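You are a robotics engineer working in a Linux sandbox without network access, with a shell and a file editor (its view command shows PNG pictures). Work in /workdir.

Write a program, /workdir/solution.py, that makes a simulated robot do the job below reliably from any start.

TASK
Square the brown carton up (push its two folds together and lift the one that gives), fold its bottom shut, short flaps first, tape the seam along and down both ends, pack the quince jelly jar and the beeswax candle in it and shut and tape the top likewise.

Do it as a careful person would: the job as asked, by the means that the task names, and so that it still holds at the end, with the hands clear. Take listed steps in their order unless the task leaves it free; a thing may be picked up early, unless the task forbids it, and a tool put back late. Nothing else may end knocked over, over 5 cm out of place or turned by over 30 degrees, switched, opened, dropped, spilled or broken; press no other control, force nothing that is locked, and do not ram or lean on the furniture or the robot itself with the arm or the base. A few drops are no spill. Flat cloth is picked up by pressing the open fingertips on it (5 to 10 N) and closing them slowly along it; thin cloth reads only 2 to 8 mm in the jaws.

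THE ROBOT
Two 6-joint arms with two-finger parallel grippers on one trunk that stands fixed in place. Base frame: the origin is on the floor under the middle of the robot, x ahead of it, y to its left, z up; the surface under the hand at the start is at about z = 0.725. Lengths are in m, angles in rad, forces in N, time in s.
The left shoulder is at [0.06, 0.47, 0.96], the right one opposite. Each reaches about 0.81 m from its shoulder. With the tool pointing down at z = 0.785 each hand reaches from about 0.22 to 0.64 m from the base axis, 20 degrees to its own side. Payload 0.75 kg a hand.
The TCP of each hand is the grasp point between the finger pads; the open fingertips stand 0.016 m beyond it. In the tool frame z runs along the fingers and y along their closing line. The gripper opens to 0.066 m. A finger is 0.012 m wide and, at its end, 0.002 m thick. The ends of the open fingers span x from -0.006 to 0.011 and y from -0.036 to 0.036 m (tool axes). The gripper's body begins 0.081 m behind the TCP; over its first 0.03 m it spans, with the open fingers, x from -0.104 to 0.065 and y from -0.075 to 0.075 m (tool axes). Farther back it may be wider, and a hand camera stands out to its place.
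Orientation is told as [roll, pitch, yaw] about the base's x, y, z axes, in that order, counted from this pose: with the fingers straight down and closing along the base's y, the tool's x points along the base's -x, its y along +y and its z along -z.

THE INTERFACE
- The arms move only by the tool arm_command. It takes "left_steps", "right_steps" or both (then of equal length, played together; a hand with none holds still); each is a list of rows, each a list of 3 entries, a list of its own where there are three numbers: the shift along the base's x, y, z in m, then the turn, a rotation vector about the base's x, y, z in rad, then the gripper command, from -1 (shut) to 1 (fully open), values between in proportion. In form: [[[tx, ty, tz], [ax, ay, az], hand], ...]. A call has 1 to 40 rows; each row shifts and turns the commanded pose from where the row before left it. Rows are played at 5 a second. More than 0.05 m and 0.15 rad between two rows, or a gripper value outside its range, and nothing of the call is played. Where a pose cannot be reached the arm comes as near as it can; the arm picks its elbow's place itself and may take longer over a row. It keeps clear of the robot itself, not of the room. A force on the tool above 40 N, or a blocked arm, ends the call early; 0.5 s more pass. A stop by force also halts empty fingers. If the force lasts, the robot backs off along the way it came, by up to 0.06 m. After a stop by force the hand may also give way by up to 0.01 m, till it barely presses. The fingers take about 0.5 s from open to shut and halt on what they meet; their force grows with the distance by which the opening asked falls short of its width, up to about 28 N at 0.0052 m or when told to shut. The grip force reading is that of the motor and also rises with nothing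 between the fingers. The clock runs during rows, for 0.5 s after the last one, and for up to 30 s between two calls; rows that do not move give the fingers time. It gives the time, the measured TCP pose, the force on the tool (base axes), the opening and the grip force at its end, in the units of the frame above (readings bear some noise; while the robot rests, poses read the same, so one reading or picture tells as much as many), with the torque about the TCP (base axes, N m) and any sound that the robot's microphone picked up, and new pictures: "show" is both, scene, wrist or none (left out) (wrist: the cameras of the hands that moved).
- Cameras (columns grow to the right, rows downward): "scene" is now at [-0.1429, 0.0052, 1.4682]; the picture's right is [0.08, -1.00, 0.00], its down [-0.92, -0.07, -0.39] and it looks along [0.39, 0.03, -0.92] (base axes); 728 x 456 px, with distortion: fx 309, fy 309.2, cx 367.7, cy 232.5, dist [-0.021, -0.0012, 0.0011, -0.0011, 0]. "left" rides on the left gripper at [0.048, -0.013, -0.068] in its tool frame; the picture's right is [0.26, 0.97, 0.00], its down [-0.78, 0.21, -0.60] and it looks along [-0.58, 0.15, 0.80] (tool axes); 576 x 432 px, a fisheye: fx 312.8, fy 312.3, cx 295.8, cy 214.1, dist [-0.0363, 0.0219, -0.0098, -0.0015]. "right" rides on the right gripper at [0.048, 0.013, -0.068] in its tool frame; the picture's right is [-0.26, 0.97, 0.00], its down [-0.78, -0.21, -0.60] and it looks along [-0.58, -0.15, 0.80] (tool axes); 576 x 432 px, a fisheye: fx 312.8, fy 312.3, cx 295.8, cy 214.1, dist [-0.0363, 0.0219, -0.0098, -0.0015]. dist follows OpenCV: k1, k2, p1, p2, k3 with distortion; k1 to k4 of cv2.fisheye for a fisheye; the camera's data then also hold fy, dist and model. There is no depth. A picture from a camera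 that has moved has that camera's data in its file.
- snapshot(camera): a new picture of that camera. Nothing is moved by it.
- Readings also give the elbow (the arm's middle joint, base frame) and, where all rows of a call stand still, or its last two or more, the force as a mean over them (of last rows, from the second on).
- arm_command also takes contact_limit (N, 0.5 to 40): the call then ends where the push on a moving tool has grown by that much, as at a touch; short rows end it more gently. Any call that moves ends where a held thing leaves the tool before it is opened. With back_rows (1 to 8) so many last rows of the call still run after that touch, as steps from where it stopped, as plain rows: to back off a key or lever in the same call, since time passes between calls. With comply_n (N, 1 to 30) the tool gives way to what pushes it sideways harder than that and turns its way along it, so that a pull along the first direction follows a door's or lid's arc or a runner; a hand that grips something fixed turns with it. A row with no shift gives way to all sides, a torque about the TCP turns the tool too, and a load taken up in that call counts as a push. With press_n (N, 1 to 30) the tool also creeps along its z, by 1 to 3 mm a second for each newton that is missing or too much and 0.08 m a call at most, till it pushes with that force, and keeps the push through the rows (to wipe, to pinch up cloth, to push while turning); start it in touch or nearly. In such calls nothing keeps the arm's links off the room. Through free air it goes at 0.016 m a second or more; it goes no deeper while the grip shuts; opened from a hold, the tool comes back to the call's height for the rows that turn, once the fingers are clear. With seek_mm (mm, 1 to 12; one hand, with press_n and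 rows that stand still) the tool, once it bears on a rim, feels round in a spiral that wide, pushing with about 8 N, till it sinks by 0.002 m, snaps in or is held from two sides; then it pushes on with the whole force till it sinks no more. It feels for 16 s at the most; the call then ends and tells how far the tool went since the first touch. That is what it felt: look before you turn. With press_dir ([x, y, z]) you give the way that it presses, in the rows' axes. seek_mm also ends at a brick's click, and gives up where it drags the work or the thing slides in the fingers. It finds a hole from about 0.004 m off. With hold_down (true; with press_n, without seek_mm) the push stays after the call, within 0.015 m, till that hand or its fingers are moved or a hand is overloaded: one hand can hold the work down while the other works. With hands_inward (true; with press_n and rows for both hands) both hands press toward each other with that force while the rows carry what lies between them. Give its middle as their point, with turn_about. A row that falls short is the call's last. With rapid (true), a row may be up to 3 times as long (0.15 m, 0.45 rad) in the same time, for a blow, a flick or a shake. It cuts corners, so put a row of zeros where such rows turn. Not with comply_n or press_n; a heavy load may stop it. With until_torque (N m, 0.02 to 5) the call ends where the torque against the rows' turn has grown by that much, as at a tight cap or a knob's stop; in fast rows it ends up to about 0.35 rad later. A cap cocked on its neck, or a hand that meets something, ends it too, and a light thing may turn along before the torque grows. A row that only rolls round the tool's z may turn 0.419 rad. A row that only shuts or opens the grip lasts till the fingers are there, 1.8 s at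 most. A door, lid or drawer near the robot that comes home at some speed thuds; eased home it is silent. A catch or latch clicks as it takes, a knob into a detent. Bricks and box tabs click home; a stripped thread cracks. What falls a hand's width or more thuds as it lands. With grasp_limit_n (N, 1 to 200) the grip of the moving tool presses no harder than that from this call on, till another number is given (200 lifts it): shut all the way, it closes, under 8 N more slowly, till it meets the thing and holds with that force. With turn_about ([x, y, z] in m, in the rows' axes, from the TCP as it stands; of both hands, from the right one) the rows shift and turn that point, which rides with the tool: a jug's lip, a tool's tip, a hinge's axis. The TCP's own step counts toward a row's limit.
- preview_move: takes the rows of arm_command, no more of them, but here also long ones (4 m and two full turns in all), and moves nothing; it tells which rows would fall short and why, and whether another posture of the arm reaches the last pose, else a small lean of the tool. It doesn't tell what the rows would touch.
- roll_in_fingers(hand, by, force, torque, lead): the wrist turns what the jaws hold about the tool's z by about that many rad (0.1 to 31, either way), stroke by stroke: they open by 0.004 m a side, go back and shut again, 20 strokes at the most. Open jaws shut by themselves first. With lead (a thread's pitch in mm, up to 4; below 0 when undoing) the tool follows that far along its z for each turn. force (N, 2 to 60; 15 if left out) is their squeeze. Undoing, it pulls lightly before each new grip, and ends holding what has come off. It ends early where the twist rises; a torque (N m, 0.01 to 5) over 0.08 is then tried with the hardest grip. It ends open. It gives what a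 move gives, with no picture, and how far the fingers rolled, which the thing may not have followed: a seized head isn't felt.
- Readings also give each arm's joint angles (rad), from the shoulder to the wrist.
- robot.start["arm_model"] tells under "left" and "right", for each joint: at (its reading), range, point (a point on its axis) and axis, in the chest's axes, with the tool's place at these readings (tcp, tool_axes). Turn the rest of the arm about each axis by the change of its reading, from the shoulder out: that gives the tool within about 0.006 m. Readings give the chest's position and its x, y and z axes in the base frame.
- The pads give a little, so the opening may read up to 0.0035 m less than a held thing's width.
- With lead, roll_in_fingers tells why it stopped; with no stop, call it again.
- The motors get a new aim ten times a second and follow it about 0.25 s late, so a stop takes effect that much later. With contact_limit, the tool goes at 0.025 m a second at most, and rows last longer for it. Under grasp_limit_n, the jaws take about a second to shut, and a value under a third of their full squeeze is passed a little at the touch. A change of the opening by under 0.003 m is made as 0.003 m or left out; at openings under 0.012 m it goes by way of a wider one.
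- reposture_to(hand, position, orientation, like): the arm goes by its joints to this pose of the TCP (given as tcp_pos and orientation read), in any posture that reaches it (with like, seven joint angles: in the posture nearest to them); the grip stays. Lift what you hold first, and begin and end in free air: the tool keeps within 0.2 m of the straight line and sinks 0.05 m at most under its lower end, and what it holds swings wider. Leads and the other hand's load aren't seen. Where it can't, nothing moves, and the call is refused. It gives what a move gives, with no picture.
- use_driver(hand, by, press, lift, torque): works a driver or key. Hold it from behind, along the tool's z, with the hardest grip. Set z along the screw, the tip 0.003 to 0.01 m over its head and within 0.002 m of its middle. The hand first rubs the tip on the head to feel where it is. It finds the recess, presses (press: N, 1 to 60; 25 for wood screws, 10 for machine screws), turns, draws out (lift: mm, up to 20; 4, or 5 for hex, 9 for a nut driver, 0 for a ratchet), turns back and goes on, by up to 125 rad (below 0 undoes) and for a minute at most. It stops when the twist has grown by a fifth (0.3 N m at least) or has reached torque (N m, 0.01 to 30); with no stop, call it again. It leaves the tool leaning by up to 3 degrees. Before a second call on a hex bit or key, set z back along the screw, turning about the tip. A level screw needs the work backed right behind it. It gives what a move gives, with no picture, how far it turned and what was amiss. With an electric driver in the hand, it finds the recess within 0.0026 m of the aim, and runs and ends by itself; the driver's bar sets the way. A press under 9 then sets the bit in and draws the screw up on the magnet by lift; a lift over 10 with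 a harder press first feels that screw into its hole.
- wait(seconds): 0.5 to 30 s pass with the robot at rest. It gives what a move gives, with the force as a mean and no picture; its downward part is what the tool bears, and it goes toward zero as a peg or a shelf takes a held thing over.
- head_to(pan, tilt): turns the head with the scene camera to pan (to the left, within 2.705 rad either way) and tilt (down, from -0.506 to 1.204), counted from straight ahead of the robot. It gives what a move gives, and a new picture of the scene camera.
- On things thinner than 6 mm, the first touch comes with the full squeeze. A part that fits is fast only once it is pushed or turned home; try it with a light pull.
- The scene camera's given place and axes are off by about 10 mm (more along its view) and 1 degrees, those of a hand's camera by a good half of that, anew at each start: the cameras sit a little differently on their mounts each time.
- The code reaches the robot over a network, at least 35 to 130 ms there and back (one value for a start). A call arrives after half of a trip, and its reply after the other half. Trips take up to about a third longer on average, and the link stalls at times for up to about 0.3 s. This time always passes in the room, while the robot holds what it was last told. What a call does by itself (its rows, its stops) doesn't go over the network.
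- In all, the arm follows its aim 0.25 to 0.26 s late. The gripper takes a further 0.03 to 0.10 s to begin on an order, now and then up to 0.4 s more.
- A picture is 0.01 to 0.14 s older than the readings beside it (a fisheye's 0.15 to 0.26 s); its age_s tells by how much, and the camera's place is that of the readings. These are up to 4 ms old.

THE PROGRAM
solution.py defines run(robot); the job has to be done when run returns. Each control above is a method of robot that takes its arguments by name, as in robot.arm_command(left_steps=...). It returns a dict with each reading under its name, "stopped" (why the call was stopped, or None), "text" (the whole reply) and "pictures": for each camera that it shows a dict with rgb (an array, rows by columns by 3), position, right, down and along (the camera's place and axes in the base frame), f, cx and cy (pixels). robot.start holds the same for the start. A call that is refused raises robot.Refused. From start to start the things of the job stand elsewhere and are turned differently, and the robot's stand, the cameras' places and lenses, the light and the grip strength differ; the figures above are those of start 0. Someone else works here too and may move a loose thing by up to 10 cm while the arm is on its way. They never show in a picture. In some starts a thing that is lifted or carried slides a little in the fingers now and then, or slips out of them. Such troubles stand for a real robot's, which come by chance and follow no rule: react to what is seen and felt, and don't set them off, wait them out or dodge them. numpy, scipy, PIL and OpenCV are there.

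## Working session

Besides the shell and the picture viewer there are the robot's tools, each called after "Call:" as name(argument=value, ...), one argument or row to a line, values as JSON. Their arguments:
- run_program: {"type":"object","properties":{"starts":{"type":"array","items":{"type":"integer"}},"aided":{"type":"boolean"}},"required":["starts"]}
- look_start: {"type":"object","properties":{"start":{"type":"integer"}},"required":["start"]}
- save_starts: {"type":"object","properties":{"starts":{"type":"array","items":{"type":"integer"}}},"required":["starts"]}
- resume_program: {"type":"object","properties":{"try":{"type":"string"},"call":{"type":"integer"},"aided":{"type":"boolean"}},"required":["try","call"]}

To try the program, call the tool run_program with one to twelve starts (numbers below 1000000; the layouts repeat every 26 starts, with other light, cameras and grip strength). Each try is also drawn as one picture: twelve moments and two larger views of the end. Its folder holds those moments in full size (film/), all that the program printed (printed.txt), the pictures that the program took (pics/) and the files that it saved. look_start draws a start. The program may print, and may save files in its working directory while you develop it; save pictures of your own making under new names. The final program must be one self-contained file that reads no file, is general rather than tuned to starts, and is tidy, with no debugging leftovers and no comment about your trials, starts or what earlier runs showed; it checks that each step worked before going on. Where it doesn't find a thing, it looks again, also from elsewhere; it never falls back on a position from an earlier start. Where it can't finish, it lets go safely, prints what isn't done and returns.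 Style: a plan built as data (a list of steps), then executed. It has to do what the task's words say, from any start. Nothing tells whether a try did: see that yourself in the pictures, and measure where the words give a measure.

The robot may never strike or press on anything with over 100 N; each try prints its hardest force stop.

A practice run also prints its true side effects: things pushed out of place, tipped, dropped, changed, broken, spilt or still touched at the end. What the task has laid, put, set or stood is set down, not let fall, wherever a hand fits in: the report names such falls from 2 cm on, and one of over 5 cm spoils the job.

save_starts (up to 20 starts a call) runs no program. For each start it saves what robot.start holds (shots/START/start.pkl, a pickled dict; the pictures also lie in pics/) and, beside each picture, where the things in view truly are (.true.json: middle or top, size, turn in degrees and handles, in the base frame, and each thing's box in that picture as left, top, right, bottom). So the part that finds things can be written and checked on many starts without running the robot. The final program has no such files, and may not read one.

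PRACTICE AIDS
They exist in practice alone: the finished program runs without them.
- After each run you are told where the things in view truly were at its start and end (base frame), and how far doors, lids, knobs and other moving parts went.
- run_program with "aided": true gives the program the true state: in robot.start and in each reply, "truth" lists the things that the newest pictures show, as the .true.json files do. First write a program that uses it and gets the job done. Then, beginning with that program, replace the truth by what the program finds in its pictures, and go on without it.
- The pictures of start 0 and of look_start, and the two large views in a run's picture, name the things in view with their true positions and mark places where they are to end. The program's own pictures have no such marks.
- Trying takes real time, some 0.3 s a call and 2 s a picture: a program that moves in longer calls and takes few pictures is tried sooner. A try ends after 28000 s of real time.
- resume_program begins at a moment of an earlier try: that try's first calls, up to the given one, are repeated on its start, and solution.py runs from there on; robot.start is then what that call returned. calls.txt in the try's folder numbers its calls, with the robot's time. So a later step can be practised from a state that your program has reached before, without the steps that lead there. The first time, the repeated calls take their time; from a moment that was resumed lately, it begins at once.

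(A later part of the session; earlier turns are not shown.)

```bash
cd /workdir/dev; cat job4.py
```

```text
    def find_gun(self):
        self.rest(['right'])
        return self.eyes.gun()

    def grip_gun(self, seen, grasp):
        """Takes the lying gun's handle in a loose grip. grasp(gun) is the hand's pose for that."""
        arms = self.arms
        gun = self.approach(seen, lambda gun: {'right': grasp(gun).moved(.2 * Z, grip=1)}, self.eyes.gun_stayed, self.find_gun)
        if not self.gun_astray and (self.gun_home is None or gun.off(self.gun_home) > .03):
            self.gun_home = within_wrist(gun, GUN_MASS, 18)
        self.gun_astray = True
        arms.place({'right': grasp(gun).moved(.055 * Z)}, .003)
        arms.place({'right': grasp(gun)}, step=.015)
        arms.set_grip({'right': -1}, 8, grasp_limit_n=12)
        arms.show('grip', 'right')  #D
        demand(.016 < arms.opening('right') < .032, 'the handle of the tape gun was missed')
        return gun

    def release_gun(self):
        self.arms.set_grip({'right': 1}, 4, grasp_limit_n=200)
        self.arms.shift('right', .15 * Z, step=.02)

    def slide_gun(self):
        """Slides the gun back to its place, if it has come to lie elsewhere. A wide turn is made away from the carton."""
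        def grasp(gun):
            bearing = gun_bearing(gun)
            return Way(gun.point(GUN_GRIP), Rz(np.clip(gun.yaw, bearing - 2.9, bearing + 2.9)) @ DOWNWARD)
        gun, home = self.find_gun(), self.gun_home
        print('   gun off home %.0f mm' % (gun.off(home) * 1e3))  #D
        if gun.off(home) > .03:
            gun = unwound(self.grip_gun(gun, lambda gun: grasp(unwound(gun))))
            self.arms.set_grip({'right': -1}, 4, grasp_limit_n=200)
            aside = np.array([.4, min(home.p[1], -.39), home.p[2]])
            stations = [gun] + [Spot(aside, yaw) for yaw in (gun.yaw, home.yaw) if abs(gun.yaw - home.yaw) > .7] + [home]
            path = [a.toward(b, k) for a, b in zip(stations, stations[1:]) for k in np.linspace(0, 1, 10)]
            self.arms.place({'right': [grasp(spot).moved(.004 * Z) for spot in path] + [grasp(home)]}, .003, step=.012, turn=.06)
            self.release_gun()
            demand(self.find_gun().off(home) < .035, 'the tape gun is not in its place')
        self.gun_astray = False

    def gun_stages(self, gun):
        """The hand's way while it stands the gun up over its nose. Its turns are the same however the gun has shifted in it."""
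        stages = (45, -4, 0), (52, -10, 0), (60, -20, 0), (67, -33, 0), (74, -50, .02), (82, -70, .04), (90, -90, .06)
        axes = gun_in_hand(SWIVEL)[1]
        in_hand = self.in_hand[0] + (self.in_hand[1] - axes) @ GUN_NOSE, axes
        return [holding(*gun_raised(gun, *stage), in_hand).moved(force=(GUN_WEIGHT if stage[2] else 2) * Z) for stage in stages]

    def swivel_gun(self, gun, angles):
        ways = [holding(*gun_raised(gun, a), gun_in_hand(a)).moved(force=2 * (a > 0) * Z) for a in angles]
        self.arms.move({'right': ways}, step=.014)

    def bear_gun(self):
        self.arms.load['right'] = GUN_WEIGHT, self.in_hand[0] + self.in_hand[1] @ GUN_MASS

    def sight_gun(self):
        """Sees how the gun truly lies to the hand as it is read."""
        demand(self.arms.holds('right'), 'the tape gun has left the hand')
        at = self.arms.at('right')
        roller, axes = self.eyes.held_gun(self.roller(), at.R @ self.in_hand[1], at, self.carton)
        self.in_hand = at.R.T @ (roller - at.p), at.R.T @ axes
        self.bear_gun()

    def show_gun(self):
        """Holds the gun beside the far end, where all of it can be seen."""
        self.arms.move(self.gun_at(self.carton.on_seam(-.16, .02) - .1 * self.carton.d, -8), step=.02)
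        self.sight_gun()

    def take_gun(self):
        """Lifts the gun's handle in a loose grip, so that it swivels, and then stands the gun up."""
        arms = self.arms
        if self.gun_astray:
            self.slide_gun()
        gun = self.grip_gun(self.find_gun(), lambda gun: holding(*gun_raised(within_wrist(gun, GUN_GRIP), 0), gun_in_hand(0)))
        gun = within_wrist(gun, GUN_NOSE)
        self.swivel_gun(gun, np.linspace(5, SWIVEL, 8))
        arms.set_grip({'right': -1}, 5, grasp_limit_n=200)
        self.in_hand = gun_in_hand(SWIVEL)
        arms.move({'right': self.gun_stages(gun)}, step=.015)
        arms.goal['right'] = arms.goal['right'].moved()
        self.bear_gun()
        arms.world(gun=self.in_hand)  #D
        self.show_gun()

    def lay_gun(self):
        """Sets the gun on its nose, and lets it swivel back in a loose grip."""
        arms = self.arms
        self.show_gun()
        stages = self.gun_stages(self.gun_home)[::-1]
        arms.place({'right': stages[0].moved()}, .003, step=.02)
        arms.goal['right'], arms.load['right'] = arms.goal['right'].moved(force=GUN_WEIGHT * Z), None
        arms.move({'right': stages}, step=.012)
        self.in_hand = None
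        arms.show('nose down', 'right')  #D
        arms.set_grip({'right': -1}, 4, grasp_limit_n=12)
        self.swivel_gun(self.gun_home, np.linspace(SWIVEL - 3, 0, 8))
        arms.world(gun=None, box=None)  #D
        self.release_gun()

    def return_gun(self):
        if self.in_hand is not None:
            self.lay_gun()
        self.slide_gun()

    def withdraw_gun(self):
        """Takes the gun up off the carton and toward the robot, from wherever it is."""
        box, roller = self.carton, self.roller()
        lean = np.degrees(np.arcsin(self.arms.at('right').R @ self.in_hand[1][:, 0] @ box.u))
        above = np.r_[roller[:2], box.top[2] + .045]
        aside = above - (.13 + (above - box.top) @ box.d) * box.d
        self.arms.move(in_turn([self.gun_at(above, min(lean, 30)), self.gun_at(aside, min(lean, 10))]), step=.012, turn=.07)

    def gun_at(self, point, lean, force=(0, 0, 0)):
        return {'right': holding(point, gun_rolling(np.cross(Z, self.carton.d), lean), self.in_hand, force)}

    def roller(self):
        at = self.arms.at('right')
        return at.p + at.R @ self.in_hand[0]

    def told(self, tag):  #D
        arms, ahead = self.arms, -self.carton.u; v = self.roller() - self.carton.top; F = np.array(arms.last['right_ft_force'])  #D
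        print(tag, '%4.0f %3.0f %4.0f' % (v @ ahead * 1e3, v @ np.cross(Z, ahead) * 1e3, v[2] * 1e3), 'F %.1f %.0f' % (arms.push('right', self.roller(), ahead), F[2]), 'op', arms.opening('right'), ''.join(s[0] for s in arms.sounds))  #D
  #D
    def roll(self, start, end, into, lean, again):
        """Presses the roller on at start, rolls it to end, harder where the tape is not heard to stick, and lifts it."""
        arms, off, along, heard = self.arms, start - .014 * into, unit(end - start), len(self.arms.sounds)
        length, clear, on_wall = (end - start) @ along, self.carton.on_seam(0, .008)[2], not into[2]
        force, *harder = (WALL_FORCES if on_wall else SEAM_FORCES)[again:]

        def stuck():
            return sum(strips(arms.sounds[heard:]))

        def gone():
            return (self.roller() - start) @ along

        def press(aim):
            """Tells how much deeper the roller has to be aimed. On the seam, friction hides the force; the arm's lag tells it."""
            arms.move(self.gun_at(start + aim * along + depth * into, lean, force * into), step=.0035, turn=.03)
            if on_wall or not aim: self.told('press')  #D
            if MOCK: return 0  #D
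            if on_wall:
                return .004 * np.clip(force - arms.push('right', self.roller(), into), -2.5, 2.5)
            return .8 * np.clip((self.roller() - start) @ into - depth, -.01, .01)
        arms.shift('right', max(0, clear - self.roller()[2]) * Z, step=.012)
        arms.place(self.gun_at(np.r_[off[:2], max(off[2], clear)], lean), .004, step=.015, turn=.07)
        self.sight_gun()
        arms.place(self.gun_at(off, lean), step=.012, turn=.07)
        depth = 0.
        for _ in range(3 + on_wall):
            lacking = press(0)
            depth += lacking
            if abs(lacking) < .0024:
                break
        before = self.roller()
        self.sight_gun()
        depth += (self.roller() - before) @ into
        if on_wall or gone() > .007:
            depth += press(0) * on_wall
        aim = gone()
        count, due = stuck(), aim + (CELL + .002 if stuck() else .6 * CELL)
        while aim < length + .009 and gone() < length - .002:
            if due < gone() < length - .012 and harder:
                force = harder.pop(0)
                print('harder', force)  #D
            else:
                aim += np.clip(length - gone(), .004, .008)
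            depth += np.clip(press(aim), -.005, .003) * on_wall
            if stuck() != count:
                count, due = stuck(), gone() + CELL + .002
        self.told('rolled'); arms.sounds += ['rip'] * 9 * MOCK  #D
        last = start + gone() * along + min(depth, (self.roller() - start) @ into) * into
        arms.move(in_turn([self.gun_at(last - up * into, lean) for up in (0, .016)]), step=.006)

    def lay(self, pieces, start, end, into, lean):
        """Rolls till at least so many pieces stick in one pass: if need be again, harder, and from a little elsewhere.
        Tells whether they have joined on to the strip."""
        along, sounds, first = unit(end - start), self.arms.sounds, len(self.arms.sounds)
        for again, back, aside in ((0, 0, 0), (1, .007, 0), (1, -.005, .008), (0, .007, -.008), (1, 0, .015), (2, 0, -.015)):
            shift, heard = aside * self.carton.d, len(sounds)
            self.roll(start + shift - back * along, end + shift, into, lean, again)
            if max(strips(sounds[heard:])) >= pieces:
                return strips(sounds[first:])[0] > 0
        raise Trouble('the tape would not stick')

    def tape_far_end(self):
        """Rolls up the far wall and onto the seam: again, and nearer to the corner, if the strip parts there."""
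        arms, box = self.arms, self.carton
        arms.world(box=(box.top - .085 * Z, np.column_stack([box.u, box.d, Z]), np.array([.1035, .068, .085])))  #D
        arms.move(self.gun_at(box.on_seam(-.15, .03) - .02 * box.d, -8), step=.02)
        self.sight_gun()
        for nearer in (0, .005, .01):
            self.lay(3, box.on_end(1, .046), box.on_end(1, .003 - nearer / 2), -box.u, -8)
            if self.lay(2, box.on_seam(-.096 - nearer), box.on_seam(-.042), -Z, 13):
                break

    def tape_seam(self):
        """Now that the first pieces keep the flaps down, the left hand makes way."""
        arms, box = self.arms, self.carton
        hand = arms.at('left')
        arms.move({'left': [hand, hand.moved(.02 * Z), hand.moved(.055 * Z - .015 * box.u + .05 * box.d)]}, step=.008)
        arms.travel({'left': Way([.34, .24, 1.], self.beside_seam(0)['left'].R, grip=-1)})
        self.lay(5, box.on_seam(-.05), box.on_seam(.066), -Z, 15)
        self.carton = box.but(taped=True)

    def beside_seam(self, back, force=0.):
        box = self.carton
        R = leaning(rad(47), -box.d, box.u) @ Rz(rad(-50))
        return {'left': eased('left', tip_at(box.top + .04 * box.u + .016 * box.d + .004 * Z - back * R[:, 2], R, -force * Z, -1))}

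    def tape_near_end(self):
        """The left hand keeps the carton in its place. At the end the gun is drawn off, which cuts the strip."""
        arms, box = self.arms, self.carton
        arms.move(self.gun_at(box.on_seam(.056, .016), NEAR_LEAN), step=.015, turn=.07)
        arms.place(self.beside_seam(.04), .004)
        arms.move(in_turn([self.beside_seam(.004), self.beside_seam(0, 16)]), step=.006)
        arms.show('held', 'left')  #D
        for nearer in (0, .005, .01):
            self.lay(1, box.on_seam(.056), box.on_seam(.1 + nearer), -Z, NEAR_LEAN)
            if self.lay(2, box.on_end(-1, .002 - nearer / 2), box.on_end(-1, .047), box.u, NEAR_LEAN):
                break
        stages = (.025, .042, 40), (.05, .03, 30), (.055, -.035, 22)
        arms.move(in_turn([self.gun_at(box.on_end(-1, down) - out * box.u, lean) for out, down, lean in stages]), step=.008, turn=.06)
        arms.move(self.gun_at(box.on_seam(.14, .02) - .13 * box.d, 10), step=.015)
        print('sounds', ''.join(s[0] for s in arms.sounds))  #D
        arms.sounds += ['snap'] * MOCK  #D
        demand(not strips(arms.sounds)[-1], 'the tape was not cut')
        arms.move(in_turn([self.beside_seam(0), self.beside_seam(.06)]), step=.008)
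        self.rest(['left'])

    def check_tape(self):
        self.verify(not self.eyes.bare_pieces(self.look()), 'the strip of tape seems to have a gap')
```

```bash
cd /workdir/dev; cat arms.py model.py
```

```text
class Trouble(Exception):
    """A step did not work."""


def demand(condition, otherwise):
    if not condition:
        raise Trouble(otherwise)


class Way:
    """A pose of a hand, with the wrench that it is to exert there and its grip command."""

    def __init__(self, p, R, force=(0, 0, 0), grip=None, torque=(0, 0, 0)):
        self.p, self.R, self.grip = np.array(p, float), R, grip
        self.wrench = np.r_[force, torque].astype(float)

    def moved(self, shift=0., force=(0, 0, 0), grip=None):
        return Way(self.p + shift, self.R, force, grip)

    def toward(self, other, k):
        mix = self.wrench + k * (other.wrench - self.wrench)
        R = rot(k * rvec(other.R @ self.R.T)) @ self.R
        return Way(self.p + k * (other.p - self.p), R, mix[:3], other.grip, mix[3:])

    @property
    def tip(self):
        return self.p + .016 * self.R[:, 2]


def tip_at(point, R, force=(0, 0, 0), grip=None):
    return Way(point - .016 * R[:, 2], R, force, grip)


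def eased(hand, way, reach=.58):
    """The same place, with the tool leaning toward its shoulder as far as the reach demands."""
    R = way.R
    for _ in range(90):
        wrist = way.tip - .216 * R[:, 2] - SHOULDER[hand]
        if np.linalg.norm(wrist) <= reach:
            break
        R = rot(.015 * unit(np.cross(R[:, 2], wrist))) @ R
    return Way(way.tip - .016 * R[:, 2], R, way.wrench[:3], way.grip, way.wrench[3:])


def allowed_postures(hand, way):
    allowed = [q for q in postures(hand, way.p, way.R) if np.all((RANGE[:, 0] < q) & (q < RANGE[:, 1]))]
    demand(allowed, f'the {hand} hand cannot reach {np.round(way.p, 3)}')
    return allowed


def next_posture(hand, way, before):
    q = min(allowed_postures(hand, way), key=lambda q: np.abs(q - before).sum())
    demand(np.abs(q - before).max() < .8, f'the {hand} wrist would have to flip')
    return q


class Arms:
    """Moves the hands along poses, leading the soft joints by their friction and their load."""

    def __init__(self, robot):
        self.robot, self.last, self.sounds = robot, robot.start, []
        self.order, self.goal, self.q, self.lead, self.trim = {}, {}, {}, {}, {}
        self.grip, self.load = dict.fromkeys(HANDS, 1.), dict.fromkeys(HANDS)
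        for h in HANDS:
            self.resync(h)

    def note(self, reply):
        if 'left_tcp_pos' in reply:
            self.last = reply
        self.sounds += str(reply.get('heard') or '').replace(',', ' ').split()
        return reply

    def at(self, h):
        return Way(self.last[h + '_tcp_pos'], Rot.from_euler('xyz', self.last[h + '_orientation']).as_matrix() @ DOWNWARD)

    def opening(self, h):
        return self.last[h + '_opening']

    def holds(self, h):
        return self.grip[h] < 0 and self.opening(h) > .0015

    def push(self, h, point, way):
        """The force that a point of the hand's load exerts along a way, told by the joints with the least friction."""
        at, (weight, centre) = self.at(h), self.load[h]
        joints = links(h, np.delete(self.last[h + '_joint angles'], 2))[2].T / FRICTION[:, None]
        lever = joints @ np.r_[way, np.cross(point - at.p, way)]
        felt = np.r_[self.last[h + '_ft_force'], self.last[h + '_ft_torque']] + weight * np.r_[Z, np.cross(at.R @ centre, Z)]
        return -lever @ joints @ felt / (lever @ lever)

    def resync(self, h):
        """Starts afresh from where the hand stands."""
        self.order[h] = self.goal[h] = self.at(h)
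        self.q[h], self.lead[h], self.trim[h] = np.delete(self.last[h + '_joint angles'], 2), np.zeros(6), np.zeros(6)

    def absorb_trim(self, h):
        """Keeps a share of the last trim for good: it tells of an offset of the commanded pose."""
        d = .6 * self.trim[h]
        self.order[h] = Way(self.order[h].p - d[:3], rot(-d[3:]) @ self.order[h].R)
        self.trim[h] = np.zeros(6)

    def row(self, h, way):
        q = next_posture(h, way, self.q[h])
        self.lead[h] = np.clip(self.lead[h] + 8 * (q - self.q[h]), -DRAG, DRAG)
        wrench = way.wrench.copy()
        if self.load[h] is not None:
            weight, centre = self.load[h]
            wrench += weight * np.r_[Z, np.cross(way.R @ centre, Z)]
        J = links(h, q)[2]
        give = J.T @ wrench / STIFFNESS
        d = self.trim[h] + J @ (self.lead[h] + give * min(1., MOST_LAG / max(abs(give[0]), 1e-9)))
        shift = clipped(way.p + d[:3] - self.order[h].p, .0495)
        turn = clipped(rvec(rot(d[3:]) @ way.R @ self.order[h].R.T), .149)
        self.order[h] = Way(self.order[h].p + shift, rot(turn) @ self.order[h].R)
        self.goal[h], self.q[h] = way, q
        if way.grip is not None:
            self.grip[h] = float(way.grip)
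        return [shift.tolist(), turn.tolist(), self.grip[h]]

    def move(self, ways, step=.03, turn=.11, keep_trim=False, **options):
        """ways: for each hand a Way or a list of them. Tells whether a contact_limit ended it."""
        ways = {h: [self.goal[h]] + (w if isinstance(w, list) else [w]) for h, w in ways.items()}
        fine = {h: [] for h in ways}
        for legs in zip(*[zip(w, w[1:]) for w in ways.values()]):
            n = max(max(np.linalg.norm(b.p - a.p) / step, np.linalg.norm(rvec(b.R @ a.R.T)) / turn,
                        np.linalg.norm(b.wrench[:3] - a.wrench[:3]) / (400 * step)) for a, b in legs)
            n = max(1, int(np.ceil(n - 1e-6)))
            for h, (a, b) in zip(ways, legs):
                fine[h] += [eased(h, a.toward(b, k / n), .59) for k in range(1, n + 1)]
        for h in ways:
            q = self.q[h]
            for way in fine[h]:
                q = next_posture(h, way, q)
            if not keep_trim:
                self.absorb_trim(h)
        count = len(fine[h])
        for i in range(0, count, 40):
            rows = {h + '_steps': [self.row(h, way) for way in fine[h][i:i + 40]] for h in ways}
            reply = self.note(self.robot.arm_command(**rows, **options))
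            why = reply['stopped'] or ('out of reach' if 'out of reach' in reply['text'] else None)
            if why:
                for h in ways:
                    self.resync(h)
                demand('contact_limit' in options and 'left the tool' not in why, why)
                return True
        return False

    def settle(self, hands, within=.002, tries=3):
        """Trims the command till the hands, in free air, stand at their goals."""
        for _ in range(tries):
            off = [h for h in hands if np.linalg.norm(self.at(h).p - self.goal[h].p) > within]
            if not off:
                return
            for h in off:
                at, goal, J = self.at(h), self.goal[h], links(h, self.q[h])[2]
                miss = np.r_[clipped(goal.p - at.p, .015), clipped(rvec(goal.R @ at.R.T), .06)]
                turn = np.linalg.solve(J.T @ J + 1e-4 * np.eye(6), J.T @ miss)
                back = (turn * self.lead[h] < 0) & (np.abs(turn) > .002)
                self.lead[h] = np.where(back, .3 * self.lead[h], self.lead[h])
                self.trim[h] = self.trim[h] + .9 * miss
            self.move({h: self.goal[h] for h in off}, keep_trim=True)

    def place(self, ways, within=.002, **options):
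        self.move(ways, **options)
        self.settle(ways, within)

    def travel(self, ways, **options):
        """Goes by the joints, so that the wrists turn the way that they can."""
        ways = {h: eased(h, way, .59) for h, way in ways.items()}
        ends = {h: allowed_postures(h, way)[0] for h, way in ways.items()}
        n = 1 + int(max(np.abs(q - self.q[h]).max() for h, q in ends.items()) / .25)
        legs = {h: [Way(*links(h, self.q[h] + (q - self.q[h]) * k / n)[:2], grip=ways[h].grip) for k in range(1, n)] + [ways[h]]
                for h, q in ends.items()}
        self.move(legs, **options)

    def shift(self, h, shift, **options):
        return self.move({h: self.goal[h].moved(shift)}, **options)

    def touch(self, hands, level):
        """Lowers the hands till they meet something, which is expected with the fingertips at that level.
        A stop far above it may be the joints' friction, and is tried again harder. Tells the level met."""
        for limit in (4, 7, 10):
            drop = self.goal[hands[0]].tip[2] - level + .022
            demand(self.move({h: self.goal[h].moved(-drop * Z) for h in hands}, step=.004, contact_limit=limit), 'nothing was felt beneath the hand')
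            met = self.at(hands[0]).tip[2]
            if met < level + .011:
                break
        demand(met < level + .03, 'something is in the way of the hand')
        return met

    def set_grip(self, grips, rows=4, **options):
        self.grip.update(grips)
        steps = {h + '_steps': [[[0, 0, 0], [0, 0, 0], float(g)]] * rows for h, g in grips.items()}
        if self.note(self.robot.arm_command(**steps, **options))['stopped']:
            for h in grips:
                self.resync(h)

    def wait(self, seconds):
        self.note(self.robot.wait(seconds=seconds))


TABLE, TRAY = .725, .73
LONG, WIDE, WALL, FLAP, CARD = .2, .129, .101, .066, .0035
ROLLER, CELL = .012, LONG / 12
OPEN, SHORT_FOLDED, CREASED, SHUT = rad([[0, 0, 0, 0], [106, 106, 0, 0], [103, 103, 53, 53], [103, 103, 90, 90]])
HEIGHT = {'inverted': FLAP + WALL / 2, 'upright': .002 + WALL / 2}
JAR, CANDLE = 'quince jelly jar', 'beeswax candle'
ITEM_HEIGHT = {JAR: .066, CANDLE: .061}
# The gun's frame: the origin in its roller, x away from its handle, z up when it lies.
GUN_GRIP, GUN_NOSE, GUN_MASS = np.array([[-.2, .034, -.007], [.01, .034, -.029], [-.125, .045, 0]])


def heading(yaw):
    return np.array([np.cos(yaw), np.sin(yaw), 0.])


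def wrapped(angle):
    return (angle + np.pi) % (2 * np.pi) - np.pi


class Carton:
    """The carton lying, inverted or upright: its middle c, the way u of its long walls, d of its short walls
    and t of the end that is worked on. flaps: how far that end's left, right, near and far flaps are folded.
    taped: that end is or, if it lies, its far end."""

    def __init__(self, stance, x, y, yaw, angle=np.pi / 2, flaps=OPEN, taped=False):
        self.stance, self.x, self.y, self.yaw, self.angle = stance, x, y, yaw, angle
        self.flaps, self.taped = flaps, taped
        self.u = heading(yaw)
        if stance == 'lying':
            self.d, self.t = np.cos(angle) * self.u + np.sin(angle) * Z, np.cross(self.u, Z)
            self.c = np.array([x, y, TABLE + CARD / 2 + WIDE / 2 * np.sin(angle)])
        else:
            self.d, self.t = heading(yaw + angle), Z
            self.c = np.array([x, y, TABLE + HEIGHT[stance]])
        self.top, self.row = self.c + WALL / 2 * self.t, np.r_[x, y, yaw, angle, self.flaps[1:]]

    def but(self, **changes):
        names = 'stance', 'x', 'y', 'yaw', 'angle', 'flaps', 'taped'
        return Carton(**{**{name: getattr(self, name) for name in names}, **changes})

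    def toward(self, other, k):
        return self.but(**{n: getattr(self, n) + k * (getattr(other, n) - getattr(self, n)) for n in ('x', 'y', 'yaw', 'angle')})

    def off(self, other):
        return np.linalg.norm(self.c - other.c) + .1 * abs(self.yaw - other.yaw)

    def fold(self, hand):
        return self.c + SIDE[hand] * (LONG / 2 * self.u + WIDE / 2 * self.d)

    def on_seam(self, ahead, up=0.):
        """Where the roller's middle is when it rolls on the seam, so far toward the near end."""
        return self.top - ahead * self.u + (CARD / 2 + ROLLER + up) * Z

    def on_end(self, side, down):
        return self.top + side * (LONG / 2 + CARD + ROLLER) * self.u - down * Z


class Spot:
    """Where a thing is: the foot of the jar or the candle, or the middle and the yaw of the lying gun."""

    def __init__(self, p, yaw=0.):
        self.p, self.yaw = p, yaw

    def off(self, other):
        return max(np.linalg.norm(self.p - other.p), .08 * abs(wrapped(self.yaw - other.yaw)))

    def toward(self, other, k):
        return Spot(self.p + k * (other.p - self.p), self.yaw + k * (other.yaw - self.yaw))

    def point(self, of_gun):
        return self.p + Rz(self.yaw) @ (of_gun - GUN_MASS)

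    def turned(self, yaw, about):
        return Spot(self.point(about) - Rz(yaw) @ (about - GUN_MASS), yaw)
```

```bash
cd /workdir/dev; cat job2.py
```

```text
def leaning(lean, toward, closing):
    """A tool that points down, and by lean toward a level direction."""
    return frame(np.sin(lean) * toward - np.cos(lean) * Z, closing)


def in_turn(stages):
    """From a list of poses for both hands to a list of poses for each."""
    return {h: [stage[h] for stage in stages] for h in stages[0]}


def strips(sounds):
    """How many pieces of tape have been heard to stick before the strip parted, between its partings and since."""
    return [part.count('rip') for part in ' '.join(sounds).split('snap')]


def rolled(hand, point, R):
    """Of the two rolls of a tool, the one that keeps its wrist from the limits."""
    def strain(R):
        way = eased(hand, tip_at(point, R))
        return abs(postures(hand, way.p, way.R)[0][5] - .5)
    return min((R, R @ Rz(np.pi)), key=strain)


class Job:
    def __init__(self, robot):
        self.arms = Arms(robot)
        self.eyes = Eyes(self.arms)
        self.carton, self.perhaps = Carton('lying', .42, 0., -np.pi / 2, rad(2)), []
        self.gun_home, self.gun_astray, self.in_hand = None, False, None
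        self.way_back, self.suspected, self.doubts = [], set(), []

    def verify(self, condition, otherwise):
        """What seems to have failed is done once more; the second time it is only noted."""
        if not condition:
            matter = self.carton.stance, otherwise
            again = matter in self.suspected
            self.suspected.add(matter)
            demand(again, otherwise)
            self.doubts.append(otherwise)

    def rest(self, hands=HANDS):
        arms = self.arms
        hands = [h for h in hands if np.linalg.norm(arms.goal[h].p - REST[h].p) > .01]
        if hands:
            arms.move({h: eased(h, arms.goal[h].moved(max(0, .97 - arms.goal[h].p[2]) * Z)) for h in hands})
            arms.travel({h: REST[h] for h in hands})

    def look(self, **changes):
        """Takes the hands away and finds the carton: as it is expected, or as it has perhaps turned out."""
        self.carton = self.carton.but(**changes)
        self.arms.world(carton=self.carton)  #D
        self.rest()
        self.carton, self.perhaps = self.eyes.carton([self.carton] + self.perhaps), []
        self.arms.world(carton=self.carton)  #D
        return self.carton

    def approach(self, seen, poses, stayed, find):
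        """Brings the hands to poses(seen), and anew if the thing has been moved meanwhile. Tells where it is."""
        confirmed = False
        for _ in range(4):
            self.arms.travel(poses(seen))
            if confirmed or stayed(seen):
                return seen
            before, seen = seen, find()
            confirmed = seen.off(before) < .006
        raise Trouble('a thing does not stay in one place')

    def hover(self, poses):
        return self.approach(self.carton, poses, self.eyes.carton_stayed, self.look)

    def begin(self):
        self.rest()
        self.eyes.calibrate()
        self.look()

    def drag_flat(self, place):
        arms = self.arms

        def on(flat, h, z, force=(0, 0, 0)):
            return tip_at(np.r_[(flat.c + SIDE[h] * .1 * flat.u)[:2], z], frame(-Z, -flat.u), force, -1)
        flat = self.hover(lambda flat: {h: on(flat, h, TABLE + .1) for h in HANDS})
        arms.place({h: on(flat, h, TABLE + .03) for h in HANDS}, .003)
        level = {h: arms.touch([h], TABLE + 2 * CARD) for h in HANDS}
        pull = {h: 2.5 * unit(on(place, h, 0).p - on(flat, h, 0).p + 1e-6) for h in HANDS}
        arms.move({h: [on(flat, h, level[h], -6 * Z)] + [on(flat.toward(place, k), h, level[h], pull[h] - 6 * Z) for k in np.linspace(.05, 1, 6)]
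                   + [on(place, h, level[h], -4 * Z), on(place, h, level[h] + .01), on(place, h, TABLE + .1)] for h in HANDS}, step=.012, turn=.06)
        self.look(x=place.x, y=place.y, yaw=place.yaw)

    def push_folds(self, lifts):
        """Pushes the two folds together and lifts the right one. lifts: the fingertips' heights over the table;
        it opens best where they meet the folds between the two layers."""
        arms = self.arms

        def poke(flat, h, point, force=(0, 0, 0), roll=0.):
            """The left hand pushes with its shut fingers, the right one with the outer of its open ones."""
            if h == 'left':
                R = leaning(rad(33 + 10 * roll), flat.u, -flat.u) @ Rz(roll * np.pi / 2)
                return tip_at(point + roll * (.006 * Z - .006 * flat.u), R, force, -1)
            R = leaning(rad(18), -flat.u, -flat.u)
            return tip_at(point + .033 * R[:, 1], R, force, 1)

        def beside(flat, h, out, z):
            return np.r_[(flat.fold(h) + SIDE[h] * out * flat.u)[:2], z]

        def tips():
            return {h: arms.at(h).tip - (h == 'right') * .033 * arms.at(h).R[:, 1] for h in HANDS}

        def span():
            return np.linalg.norm(tips()['right'] - tips()['left'])
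        if self.carton.angle < rad(12):
            self.carton = self.carton.but(angle=rad(2))
        flat = self.hover(lambda flat: {h: poke(flat, h, beside(flat, h, .012, TABLE + .11)) for h in HANDS})
        u, begun = flat.u, flat.angle
        arms.place({h: poke(flat, h, beside(flat, h, .016, TABLE + .024)) for h in HANDS}, .003, step=.02)
        over = {h: poke(flat, h, 0 * Z).tip[2] for h in HANDS}
        level = {h: arms.touch([h], TABLE + over[h]) - over[h] + lifts[h] for h in HANDS}
        level['right'] += max(0, WIDE * np.sin(begun) - .016)
        print(level)  #D
        arms.place({h: poke(flat, h, beside(flat, h, .014, level[h])) for h in HANDS}, .001, step=.005)
        arms.show('ready')  #D
        down = {'left': .7 * Z, 'right': 0 * Z}
        arms.move({h: [poke(flat, h, beside(flat, h, out, level[h]), -SIDE[h] * force * u - down[h]) for out, force in ((.012, 0), (0, 1), (0, 6))]
                   for h in HANDS}, step=.004)
        arms.show('pressed')  #D
        start, first_span = tips(), span()
        print('span', first_span)  #D

        def raised(angle, force, roll=0.):
            angle = max(rad(angle), begun)
            lift = WIDE * ((np.cos(angle) - np.cos(begun)) * u + (np.sin(angle) - np.sin(begun)) * Z)
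            along = unit(LONG * u + WIDE * (np.cos(angle) * u + np.sin(angle) * Z))
            return {'left': poke(flat, 'left', np.r_[start['left'][:2], level['left']], force * (along @ u) * u - (1 - roll) * down['left'], roll),
                    'right': poke(flat, 'right', np.r_[start['right'][:2], level['right']] + lift, -force * along)}

        def gives():
            if MOCK: return True  #D
            if begun > rad(20):
                return True
            for angle, share in ((7, 1), (14, .95), (25, .83), (35, .6)):
                if abs(span() - LONG - WIDE) > .022:
                    return False
                arms.move(raised(angle, share * min(21, strongest_push(flat))), step=.008)
                arms.show(str(angle)); print(first_span - span())  #D
            return first_span - span() > .007
        gave = gives()
        if gave:
            arms.move(in_turn([raised(48, 7), raised(60, 6), raised(62, 6, .5), raised(64, 6, 1)]), step=.008)
            arms.show('rolled')  #D
            arms.move(in_turn([raised(a, 6, 1) for a in (76, 88, 100)]), step=.008)
            arms.move(in_turn([raised(a, 5, 1) for a in (108, 115)]), step=.008)
            arms.show('up'); arms.snap()  #D
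            arms.wait(6)
            arms.move(in_turn([raised(100, 3, 1), raised(85, 2, 1), raised(70, 0, 1)]), step=.008)
        else:
            arms.move({h: arms.at(h).moved(SIDE[h] * .005 * u) for h in HANDS}, step=.008)
        arms.move({h: [arms.goal[h].moved(SIDE[h] * .015 * u), arms.goal[h].moved(SIDE[h] * .02 * u + .1 * Z)] for h in HANDS}, step=.015)
        self.look(angle=rad(70) if gave else begun)

    def square(self):
        for force, left, right in ((18.5, .0015, .007), (21.5, .001, .006), (21.5, .0015, .0085), (21.5, .003, .007), (21.5, .001, .005)):
            if self.carton.angle > rad(52):
                return
            for _ in range(3 * int(self.carton.angle < rad(20))):
                place = squaring_place(self.carton, force, *self.eyes.clutter())
                if self.carton.off(place) < .014:
                    break
                self.drag_flat(place)
            self.push_folds({'left': left, 'right': right})
            print('>> try', left, right, np.degrees(self.carton.angle).round())  #D
        demand(self.carton.angle > rad(52), 'the carton would not open')

    def nudge(self, place):
        """Pushes the lying carton by the near edge of its upper flap."""
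        arms = self.arms

        def behind(tube, h, gap, up=0.):
            edge = tube.c + WIDE / 2 * tube.d + (WALL / 2 + FLAP + .01 + gap) * tube.t + SIDE[h] * .085 * tube.u
            return tip_at(edge + (up - .015) * Z, frame(-Z, -tube.u), grip=-1)
        tube = self.hover(lambda tube: {h: behind(tube, h, .015, .06) for h in HANDS})
        arms.place({h: behind(tube, h, .015) for h in HANDS}, .004)
        arms.move({h: [behind(tube.toward(place, k), h, 0) for k in np.linspace(0, 1, 5)] + [behind(place, h, .015), behind(place, h, .015, .06)]
                   for h in HANDS}, step=.01, turn=.06)
        self.look(x=place.x, y=place.y, yaw=place.yaw)

    def stand(self, stance):
        """Takes the lying carton by its near short flaps and stands it on its far end."""
        arms, goal = self.arms, Carton(stance, .33, 0., -np.pi / 2)
        if self.carton.stance == stance:
            return
        for _ in range(3):
            tube = self.carton
            if tube.x - .1 * abs(np.cos(tube.yaw)) > .425:
                break
            self.nudge(tube.but(x=max(.445, tube.x + .02), yaw=-np.pi / 2))

        def pinch(tube, h, lean=50, deep=.032, up=-.024, c=None, turn=0.):
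            R, A = leaning(rad(lean), -tube.t, -tube.u), rot(-turn * tube.u)
            tip = SIDE[h] * (LONG + CARD) / 2 * tube.u + (WALL / 2 + FLAP - deep) * tube.t + up * tube.d
            return tip_at((tube.c if c is None else c) + A @ tip, A @ R)
        tube = self.hover(lambda tube: {h: pinch(tube, h, 25, -.025, .015).moved(.09 * Z, grip=1) for h in HANDS})
        arms.place({h: pinch(tube, h, 25, -.025, .015) for h in HANDS}, .004)
        arms.place({h: [pinch(tube, h, *stage) for stage in ((28, -.012, .003), (32, 0, -.008), (39, .012, -.018), (45, .022, -.023), ())]
                    for h in HANDS}, .003, step=.01, turn=.06)
        arms.set_grip({h: -1 for h in HANDS}, 6, grasp_limit_n=200)
        arms.show('pinch')  #D
        demand(all(.001 < arms.opening(h) < .008 for h in HANDS), 'the flaps were missed')
        square, high = tube.but(angle=np.pi / 2), TABLE + .15

        def lifted(k, z):
            middle = np.r_[(tube.c + k * (goal.c - tube.c))[:2], z]
            return {h: pinch(square.toward(square.but(yaw=goal.yaw), k), h, c=middle, turn=k * np.pi / 2) for h in HANDS}
        self.perhaps = [goal]
        arms.move(in_turn([lifted(0, square.c[2] + .03)] + [lifted(k, min(high, square.c[2] + .04 + .2 * k)) for k in np.linspace(.1, 1, 10)]),
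                  step=.012, turn=.06)
        arms.place(lifted(1, min(high, goal.c[2] + .035)), .003, step=.012)
        arms.show('turned')  #D
        arms.touch(HANDS, lifted(1, goal.c[2])['left'].tip[2])
        arms.show('down')  #D
        arms.set_grip({h: .3 for h in HANDS})
        arms.move({h: eased(h, arms.goal[h].moved(.06 * Z - .02 * arms.goal[h].R[:, 2])) for h in HANDS}, step=.015)
        self.carton, self.perhaps = goal, [tube]
        demand(self.look().stance == stance, 'the carton did not stand')
```

```bash
cd /workdir/dev; cat job5.py eye4.py
```

```text
    def clasp(self, spot, pitch, place, tipped):
        """Takes the standing carton by its end walls between the pads of the outer fingers, and sets it down
        at place, tipped away from the robot. spot: how far toward the far wall and the top from its middle."""
        arms = self.arms

        def between(box, k, gap, lift=0., force=0., back=0., up=0.):
            now, angle = box.toward(place, k), k * rad(tipped)
            A = Rz(now.yaw + np.pi / 2) @ Ry(angle)
            middle = np.array([now.x, now.y, TABLE + HEIGHT[box.stance] * np.cos(angle) + (WIDE + CARD) / 2 * np.sin(angle) + lift])
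            ways = {}
            for h in HANDS:
                out, R = -SIDE[h] * Y, Ry(rad(pitch)) @ leaning(rad(22), SIDE[h] * Y, Y) @ Rz(SIDE[h] * rad(pitch) / 6)
                point = [spot[0], 0, spot[1]] + (LONG / 2 + gap) * out + .033 * SIDE[h] * R[:, 1] + back * Ry(rad(pitch)) @ Z
                ways[h] = eased(h, tip_at(middle + A @ point + up * (Z - .4 * X), A @ R, -force * A @ out, 1), .59)
            return ways

        def gap_at(k):
            return np.mean([SIDE[h] * (arms.at(h).p - way.p) @ box.toward(place, k).u for h, way in between(box, k, 0).items()])
        if self.carton.stance == 'lying':
            return
        box = self.hover(lambda box: between(box, 0, .07, back=.03, up=.05))
        arms.place(between(box, 0, .03, back=.035), .004)
        arms.place(between(box, 0, .028), .003, step=.012)
        for limit in (5, 7, 10):
            demand(arms.move(between(box, 0, -.026), step=.004, contact_limit=limit), 'the end walls were missed')
            gap = gap_at(0)
            arms.move(between(box, 0, gap, 0, SQUEEZE), step=.005)
            arms.show('clamped %.0f %.0f' % (gap * 1e3, gap_at(0) * 1e3))  #D
            if gap - gap_at(0) < .005 or MOCK: gap *= not MOCK; break  #D
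            if gap - gap_at(0) < .005:
                break
        demand(gap - gap_at(0) < .009, 'the end walls give no hold')
        self.perhaps, height = [place], .032 if box.stance == 'inverted' else .008
        arms.move(between(box, 0, gap, .6 * height, SQUEEZE), step=.005)
        for shares in np.linspace(.05, 1, 12).reshape(3, 4):
            arms.move(in_turn([between(box, k, gap, height, SQUEEZE) for k in shares]), step=.01, turn=.06)
            arms.show('carried %.0f' % (gap_at(shares[-1]) * 1e3))  #D
            if MOCK: continue  #D
            gap += np.clip(gap_at(shares[-1]) - gap, -.006, .006)
        arms.move(between(box, 1, gap, -.002, SQUEEZE), step=.006)
        arms.show('set')  #D
        arms.move(in_turn([between(box, 1, gap), between(box, 1, gap + .018), between(box, 1, gap + .03, up=.05)]), step=.01)
        self.carton, self.perhaps = place, [box]
        demand(self.look().stance == place.stance, 'the carton slipped between the hands')

    def align(self):
        """Sets the carton back in its place for taping, if it has been moved from there."""
        for tolerance in (.03, .04):
            place = self.carton.but(**TAPING[self.carton.stance])
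            if self.carton.off(place) > tolerance:
                self.clasp((0, WALL / 2 - .016), 0, place, 0)

    def straighten(self):
        self.clasp((0, WALL / 2 - .016), -15, self.carton.but(x=.45, y=0., yaw=-np.pi / 2), 0)

    def lay_down(self):
        """Tips the inverted carton, so that it lies with its open end toward the robot."""
        self.clasp((.022 - WIDE / 2, -.015), -63, Carton('lying', .455, 0., -np.pi / 2, taped=True), 90)

    def pack(self, name, side):
        """Sets a thing on the carton's floor, on its far (1) or near (-1) side. The hand's camera faces the free side."""
        arms = self.arms

        def over(foot, up=0., grip=None):
            across = side * np.cross(Z, self.carton.u)
            return {'left': Way(foot + (ITEM_HEIGHT[name] - .002 + up) * Z, leaning(rad(8), across, np.cross(Z, across)), grip=grip)}

        def find():
            self.rest()
            return self.eyes.item(name)

        def beneath(item):
            arms.place(over(item.p, .045), .003)
            return self.eyes.item_under_hand(name, item)
        foot = self.approach(find(), lambda item: over(item.p, .09, 1), beneath, find).p
        arms.place(over(foot, .035))
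        arms.place(over(foot), step=.012)
        arms.set_grip({'left': -1}, 7, grasp_limit_n=14)
        arms.show('grip', 'left')  #D
        demand(.04 < arms.opening('left') < .056, f'the {name} was missed')
        self.way_back = [over(foot, .19), over(foot)]
        arms.move(in_turn([over(foot, .02), over(foot, .19)]), step=.02)
        box = self.carton = self.eyes.carton([self.carton])
        floor = np.r_[(box.c + side * .029 * np.cross(Z, box.u))[:2], TABLE + .005]
        arms.place(over(floor, .19), step=.025)
        arms.show('above', 'left'); arms.snap('left')  #D
        arms.place(over(floor, .03), step=.015)
        arms.touch(['left'], over(floor)['left'].tip[2])
        arms.show('down', 'left')  #D
        demand(arms.opening('left') > .04, f'the {name} has left the hand')
        arms.set_grip({'left': 1}, 4, grasp_limit_n=200)
        self.way_back = []
        arms.move(over(floor, .15), step=.02)
        self.eyes.item_under_hand(name, Spot(floor)); arms.snap()  #D
        self.rest()

    def set_down(self):
        arms = self.arms
        if self.in_hand is not None and arms.holds('right'):
            self.withdraw_gun()
            self.lay_gun()
        elif self.way_back and arms.holds('left'):
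            arms.shift('left', (self.way_back[0]['left'].p - arms.goal['left'].p) * Z, step=.02)
            arms.place(in_turn(self.way_back), .003, step=.02)
            self.way_back = []

    def let_go(self):
        """Sets down what the hands hold, opens them and takes them away."""
        arms = self.arms
        arms.wait(.5)
        for _ in range(2):
            with suppress(Trouble):
                self.set_down()
        self.in_hand, self.way_back, arms.load['right'] = None, [], None
        laden = list(filter(arms.holds, HANDS))
        if laden:
            with suppress(Trouble):
                drop = min(arms.at(h).tip[2] for h in laden) - TABLE
                arms.move({h: eased(h, arms.goal[h].moved(-drop * Z)) for h in laden}, step=.005, contact_limit=6)
            arms.set_grip(dict.fromkeys(laden, 1), grasp_limit_n=200)
        self.rest()

    def recover(self):
        self.let_go()
        if self.carton.stance != 'lying' and not self.carton.taped:
            self.perhaps += [self.carton.but(flaps=flaps) for flaps in (OPEN, SHORT_FOLDED, CREASED, SHUT)]
        self.look()


WORKING_GAZE, OTHER_GAZES = (0., .95), ((.4, 1.15), (-.4, 1.15))
ENOUGH = {'carton': 1.27, 'tape gun': 2.2, JAR: 2.7, CANDLE: 2.7}


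class Eyes:
    def __init__(self, arms):
        self.arms, self.mount = arms, np.zeros(6)

    def gaze(self, pan, tilt):
        return self.arms.note(self.arms.robot.head_to(pan=pan, tilt=tilt))['pictures']['scene']

    def calibrate(self):
        self.mount = camera_mount([self.gaze(*gaze) for gaze in ((.6, 1.2), (-.6, 1.2), (0., 1.2), WORKING_GAZE)])

    def scene(self, camera='scene'):
        picture = self.arms.note(self.arms.robot.snapshot(camera=camera))['pictures'][camera]
        return Scene(picture, self.mount * (camera == 'scene'))

    def search(self, name, finder):
        """What the finder sees well enough, if need be with the head turned elsewhere."""
        found, quality = finder(self.scene())
        if quality < ENOUGH[name]:
            print('   not seen', name, 'q %.2f' % quality)  #D
            others = [finder(Scene(self.gaze(*gaze), self.mount)) for gaze in OTHER_GAZES]
            found, quality = max(others, key=lambda fit: fit[1])
            self.gaze(*WORKING_GAZE)
        self.report(name, found, quality)  #D
        demand(quality >= ENOUGH[name], f'the {name} is not to be seen')
        return found

    def carton(self, priors):
        return self.search('carton', lambda scene: max((find_carton(scene, prior) for prior in priors), key=lambda fit: fit[1]))

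    def carton_stayed(self, carton, within=.009):
        found, quality = find_carton(self.scene(), carton, rigid=True)
        if self.arms.now: self.arms.state()  #D
        print('   stayed? %.0f mm q %.2f' % (found.off(carton) * 1e3, quality))  #D
        return found.off(carton) < within and quality > 1.05

    def gun(self):
        return self.search('tape gun', find_gun)

    def gun_stayed(self, gun):
        found, quality = find_gun(self.scene())
        print('   gun stayed? %.0f mm q %.2f' % (found.off(gun) * 1e3, quality))  #D
        return found.off(gun) < .008 and quality > ENOUGH['tape gun']

    def held_gun(self, roller, axes, hand, box):
        """The gun's roller and axes; the given ones, if too little of it shows."""
        hider = Rod(box.top - .085 * Z, [LONG + 2 * CARD, WIDE + 2 * CARD, .17], (None, None), Rz(box.yaw), 40)
        seen, quality = find_held_gun(self.scene(), roller, axes, hand, [hider])
        self.report('held', (seen, (roller, axes)), quality)  #D
        return seen if quality > 1.6 else (roller, axes)

    def item(self, name):
        return self.search(name, lambda scene: find_item(scene, name))

    def item_under_hand(self, name, item):
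        found, quality = find_item(self.scene('left'), name, item.p, .04)
        print('   under hand q %.2f' % quality, np.round((found.p - item.p) * 1e3))  #D
        return found.off(item) < .02 and quality > 2.5

    def clutter(self):
        """Points of the table that other things take up, and those of them that tall things do."""
        scene, spots = self.scene(), grid(np.arange(.22, .8, .006), np.arange(-.45, .55, .006), [TABLE])
        specks = spots[:, None] + circle(.003, 4)
        tray = spots[(scene.hue('green', specks + .012 * Z) > .7) & (spots[:, 1] > 0)]
        tall = [spots[scene.hue('white', specks) > .7], X[None]]
        gun, quality = find_gun(scene)
        if quality > ENOUGH['tape gun']:
            tall += [gun.point(point)[None] for rod in GUN for point in rod.edges(Y + Z)[0]]
        for name in ITEMS:
            item, quality = find_item(scene, name)
            if quality > ENOUGH[name]:
                tall.append(item.p + circle(.025))
        return np.vstack(tall + [tray])[:, :2], np.vstack(tall)[:, :2]

    def bare_pieces(self, box):
        """How many pieces of the strip are wanting on the seam and at the top of the near end."""
        scene = self.scene()
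        seam = [box.top + (k - 5.5) * CELL * box.u + CARD / 2 * Z for k in range(12)]
        spots = np.array(seam + [box.top - (LONG / 2 + CARD) * box.u - down * Z for down in (.008, .023)])[:, None]
        on, beside = (scene.project(spots + np.outer([-aside, aside], box.d)) for aside in (.01, .043))
        orange = scene.warm + scene.light / 2200
        print('   tape', pixels(orange, on).mean(1).round(2), pixels(orange, beside).mean(1).round(2))  #D
        return int((pixels(orange, on).mean(1) < np.median(pixels(orange, beside)) + .075).sum())
```

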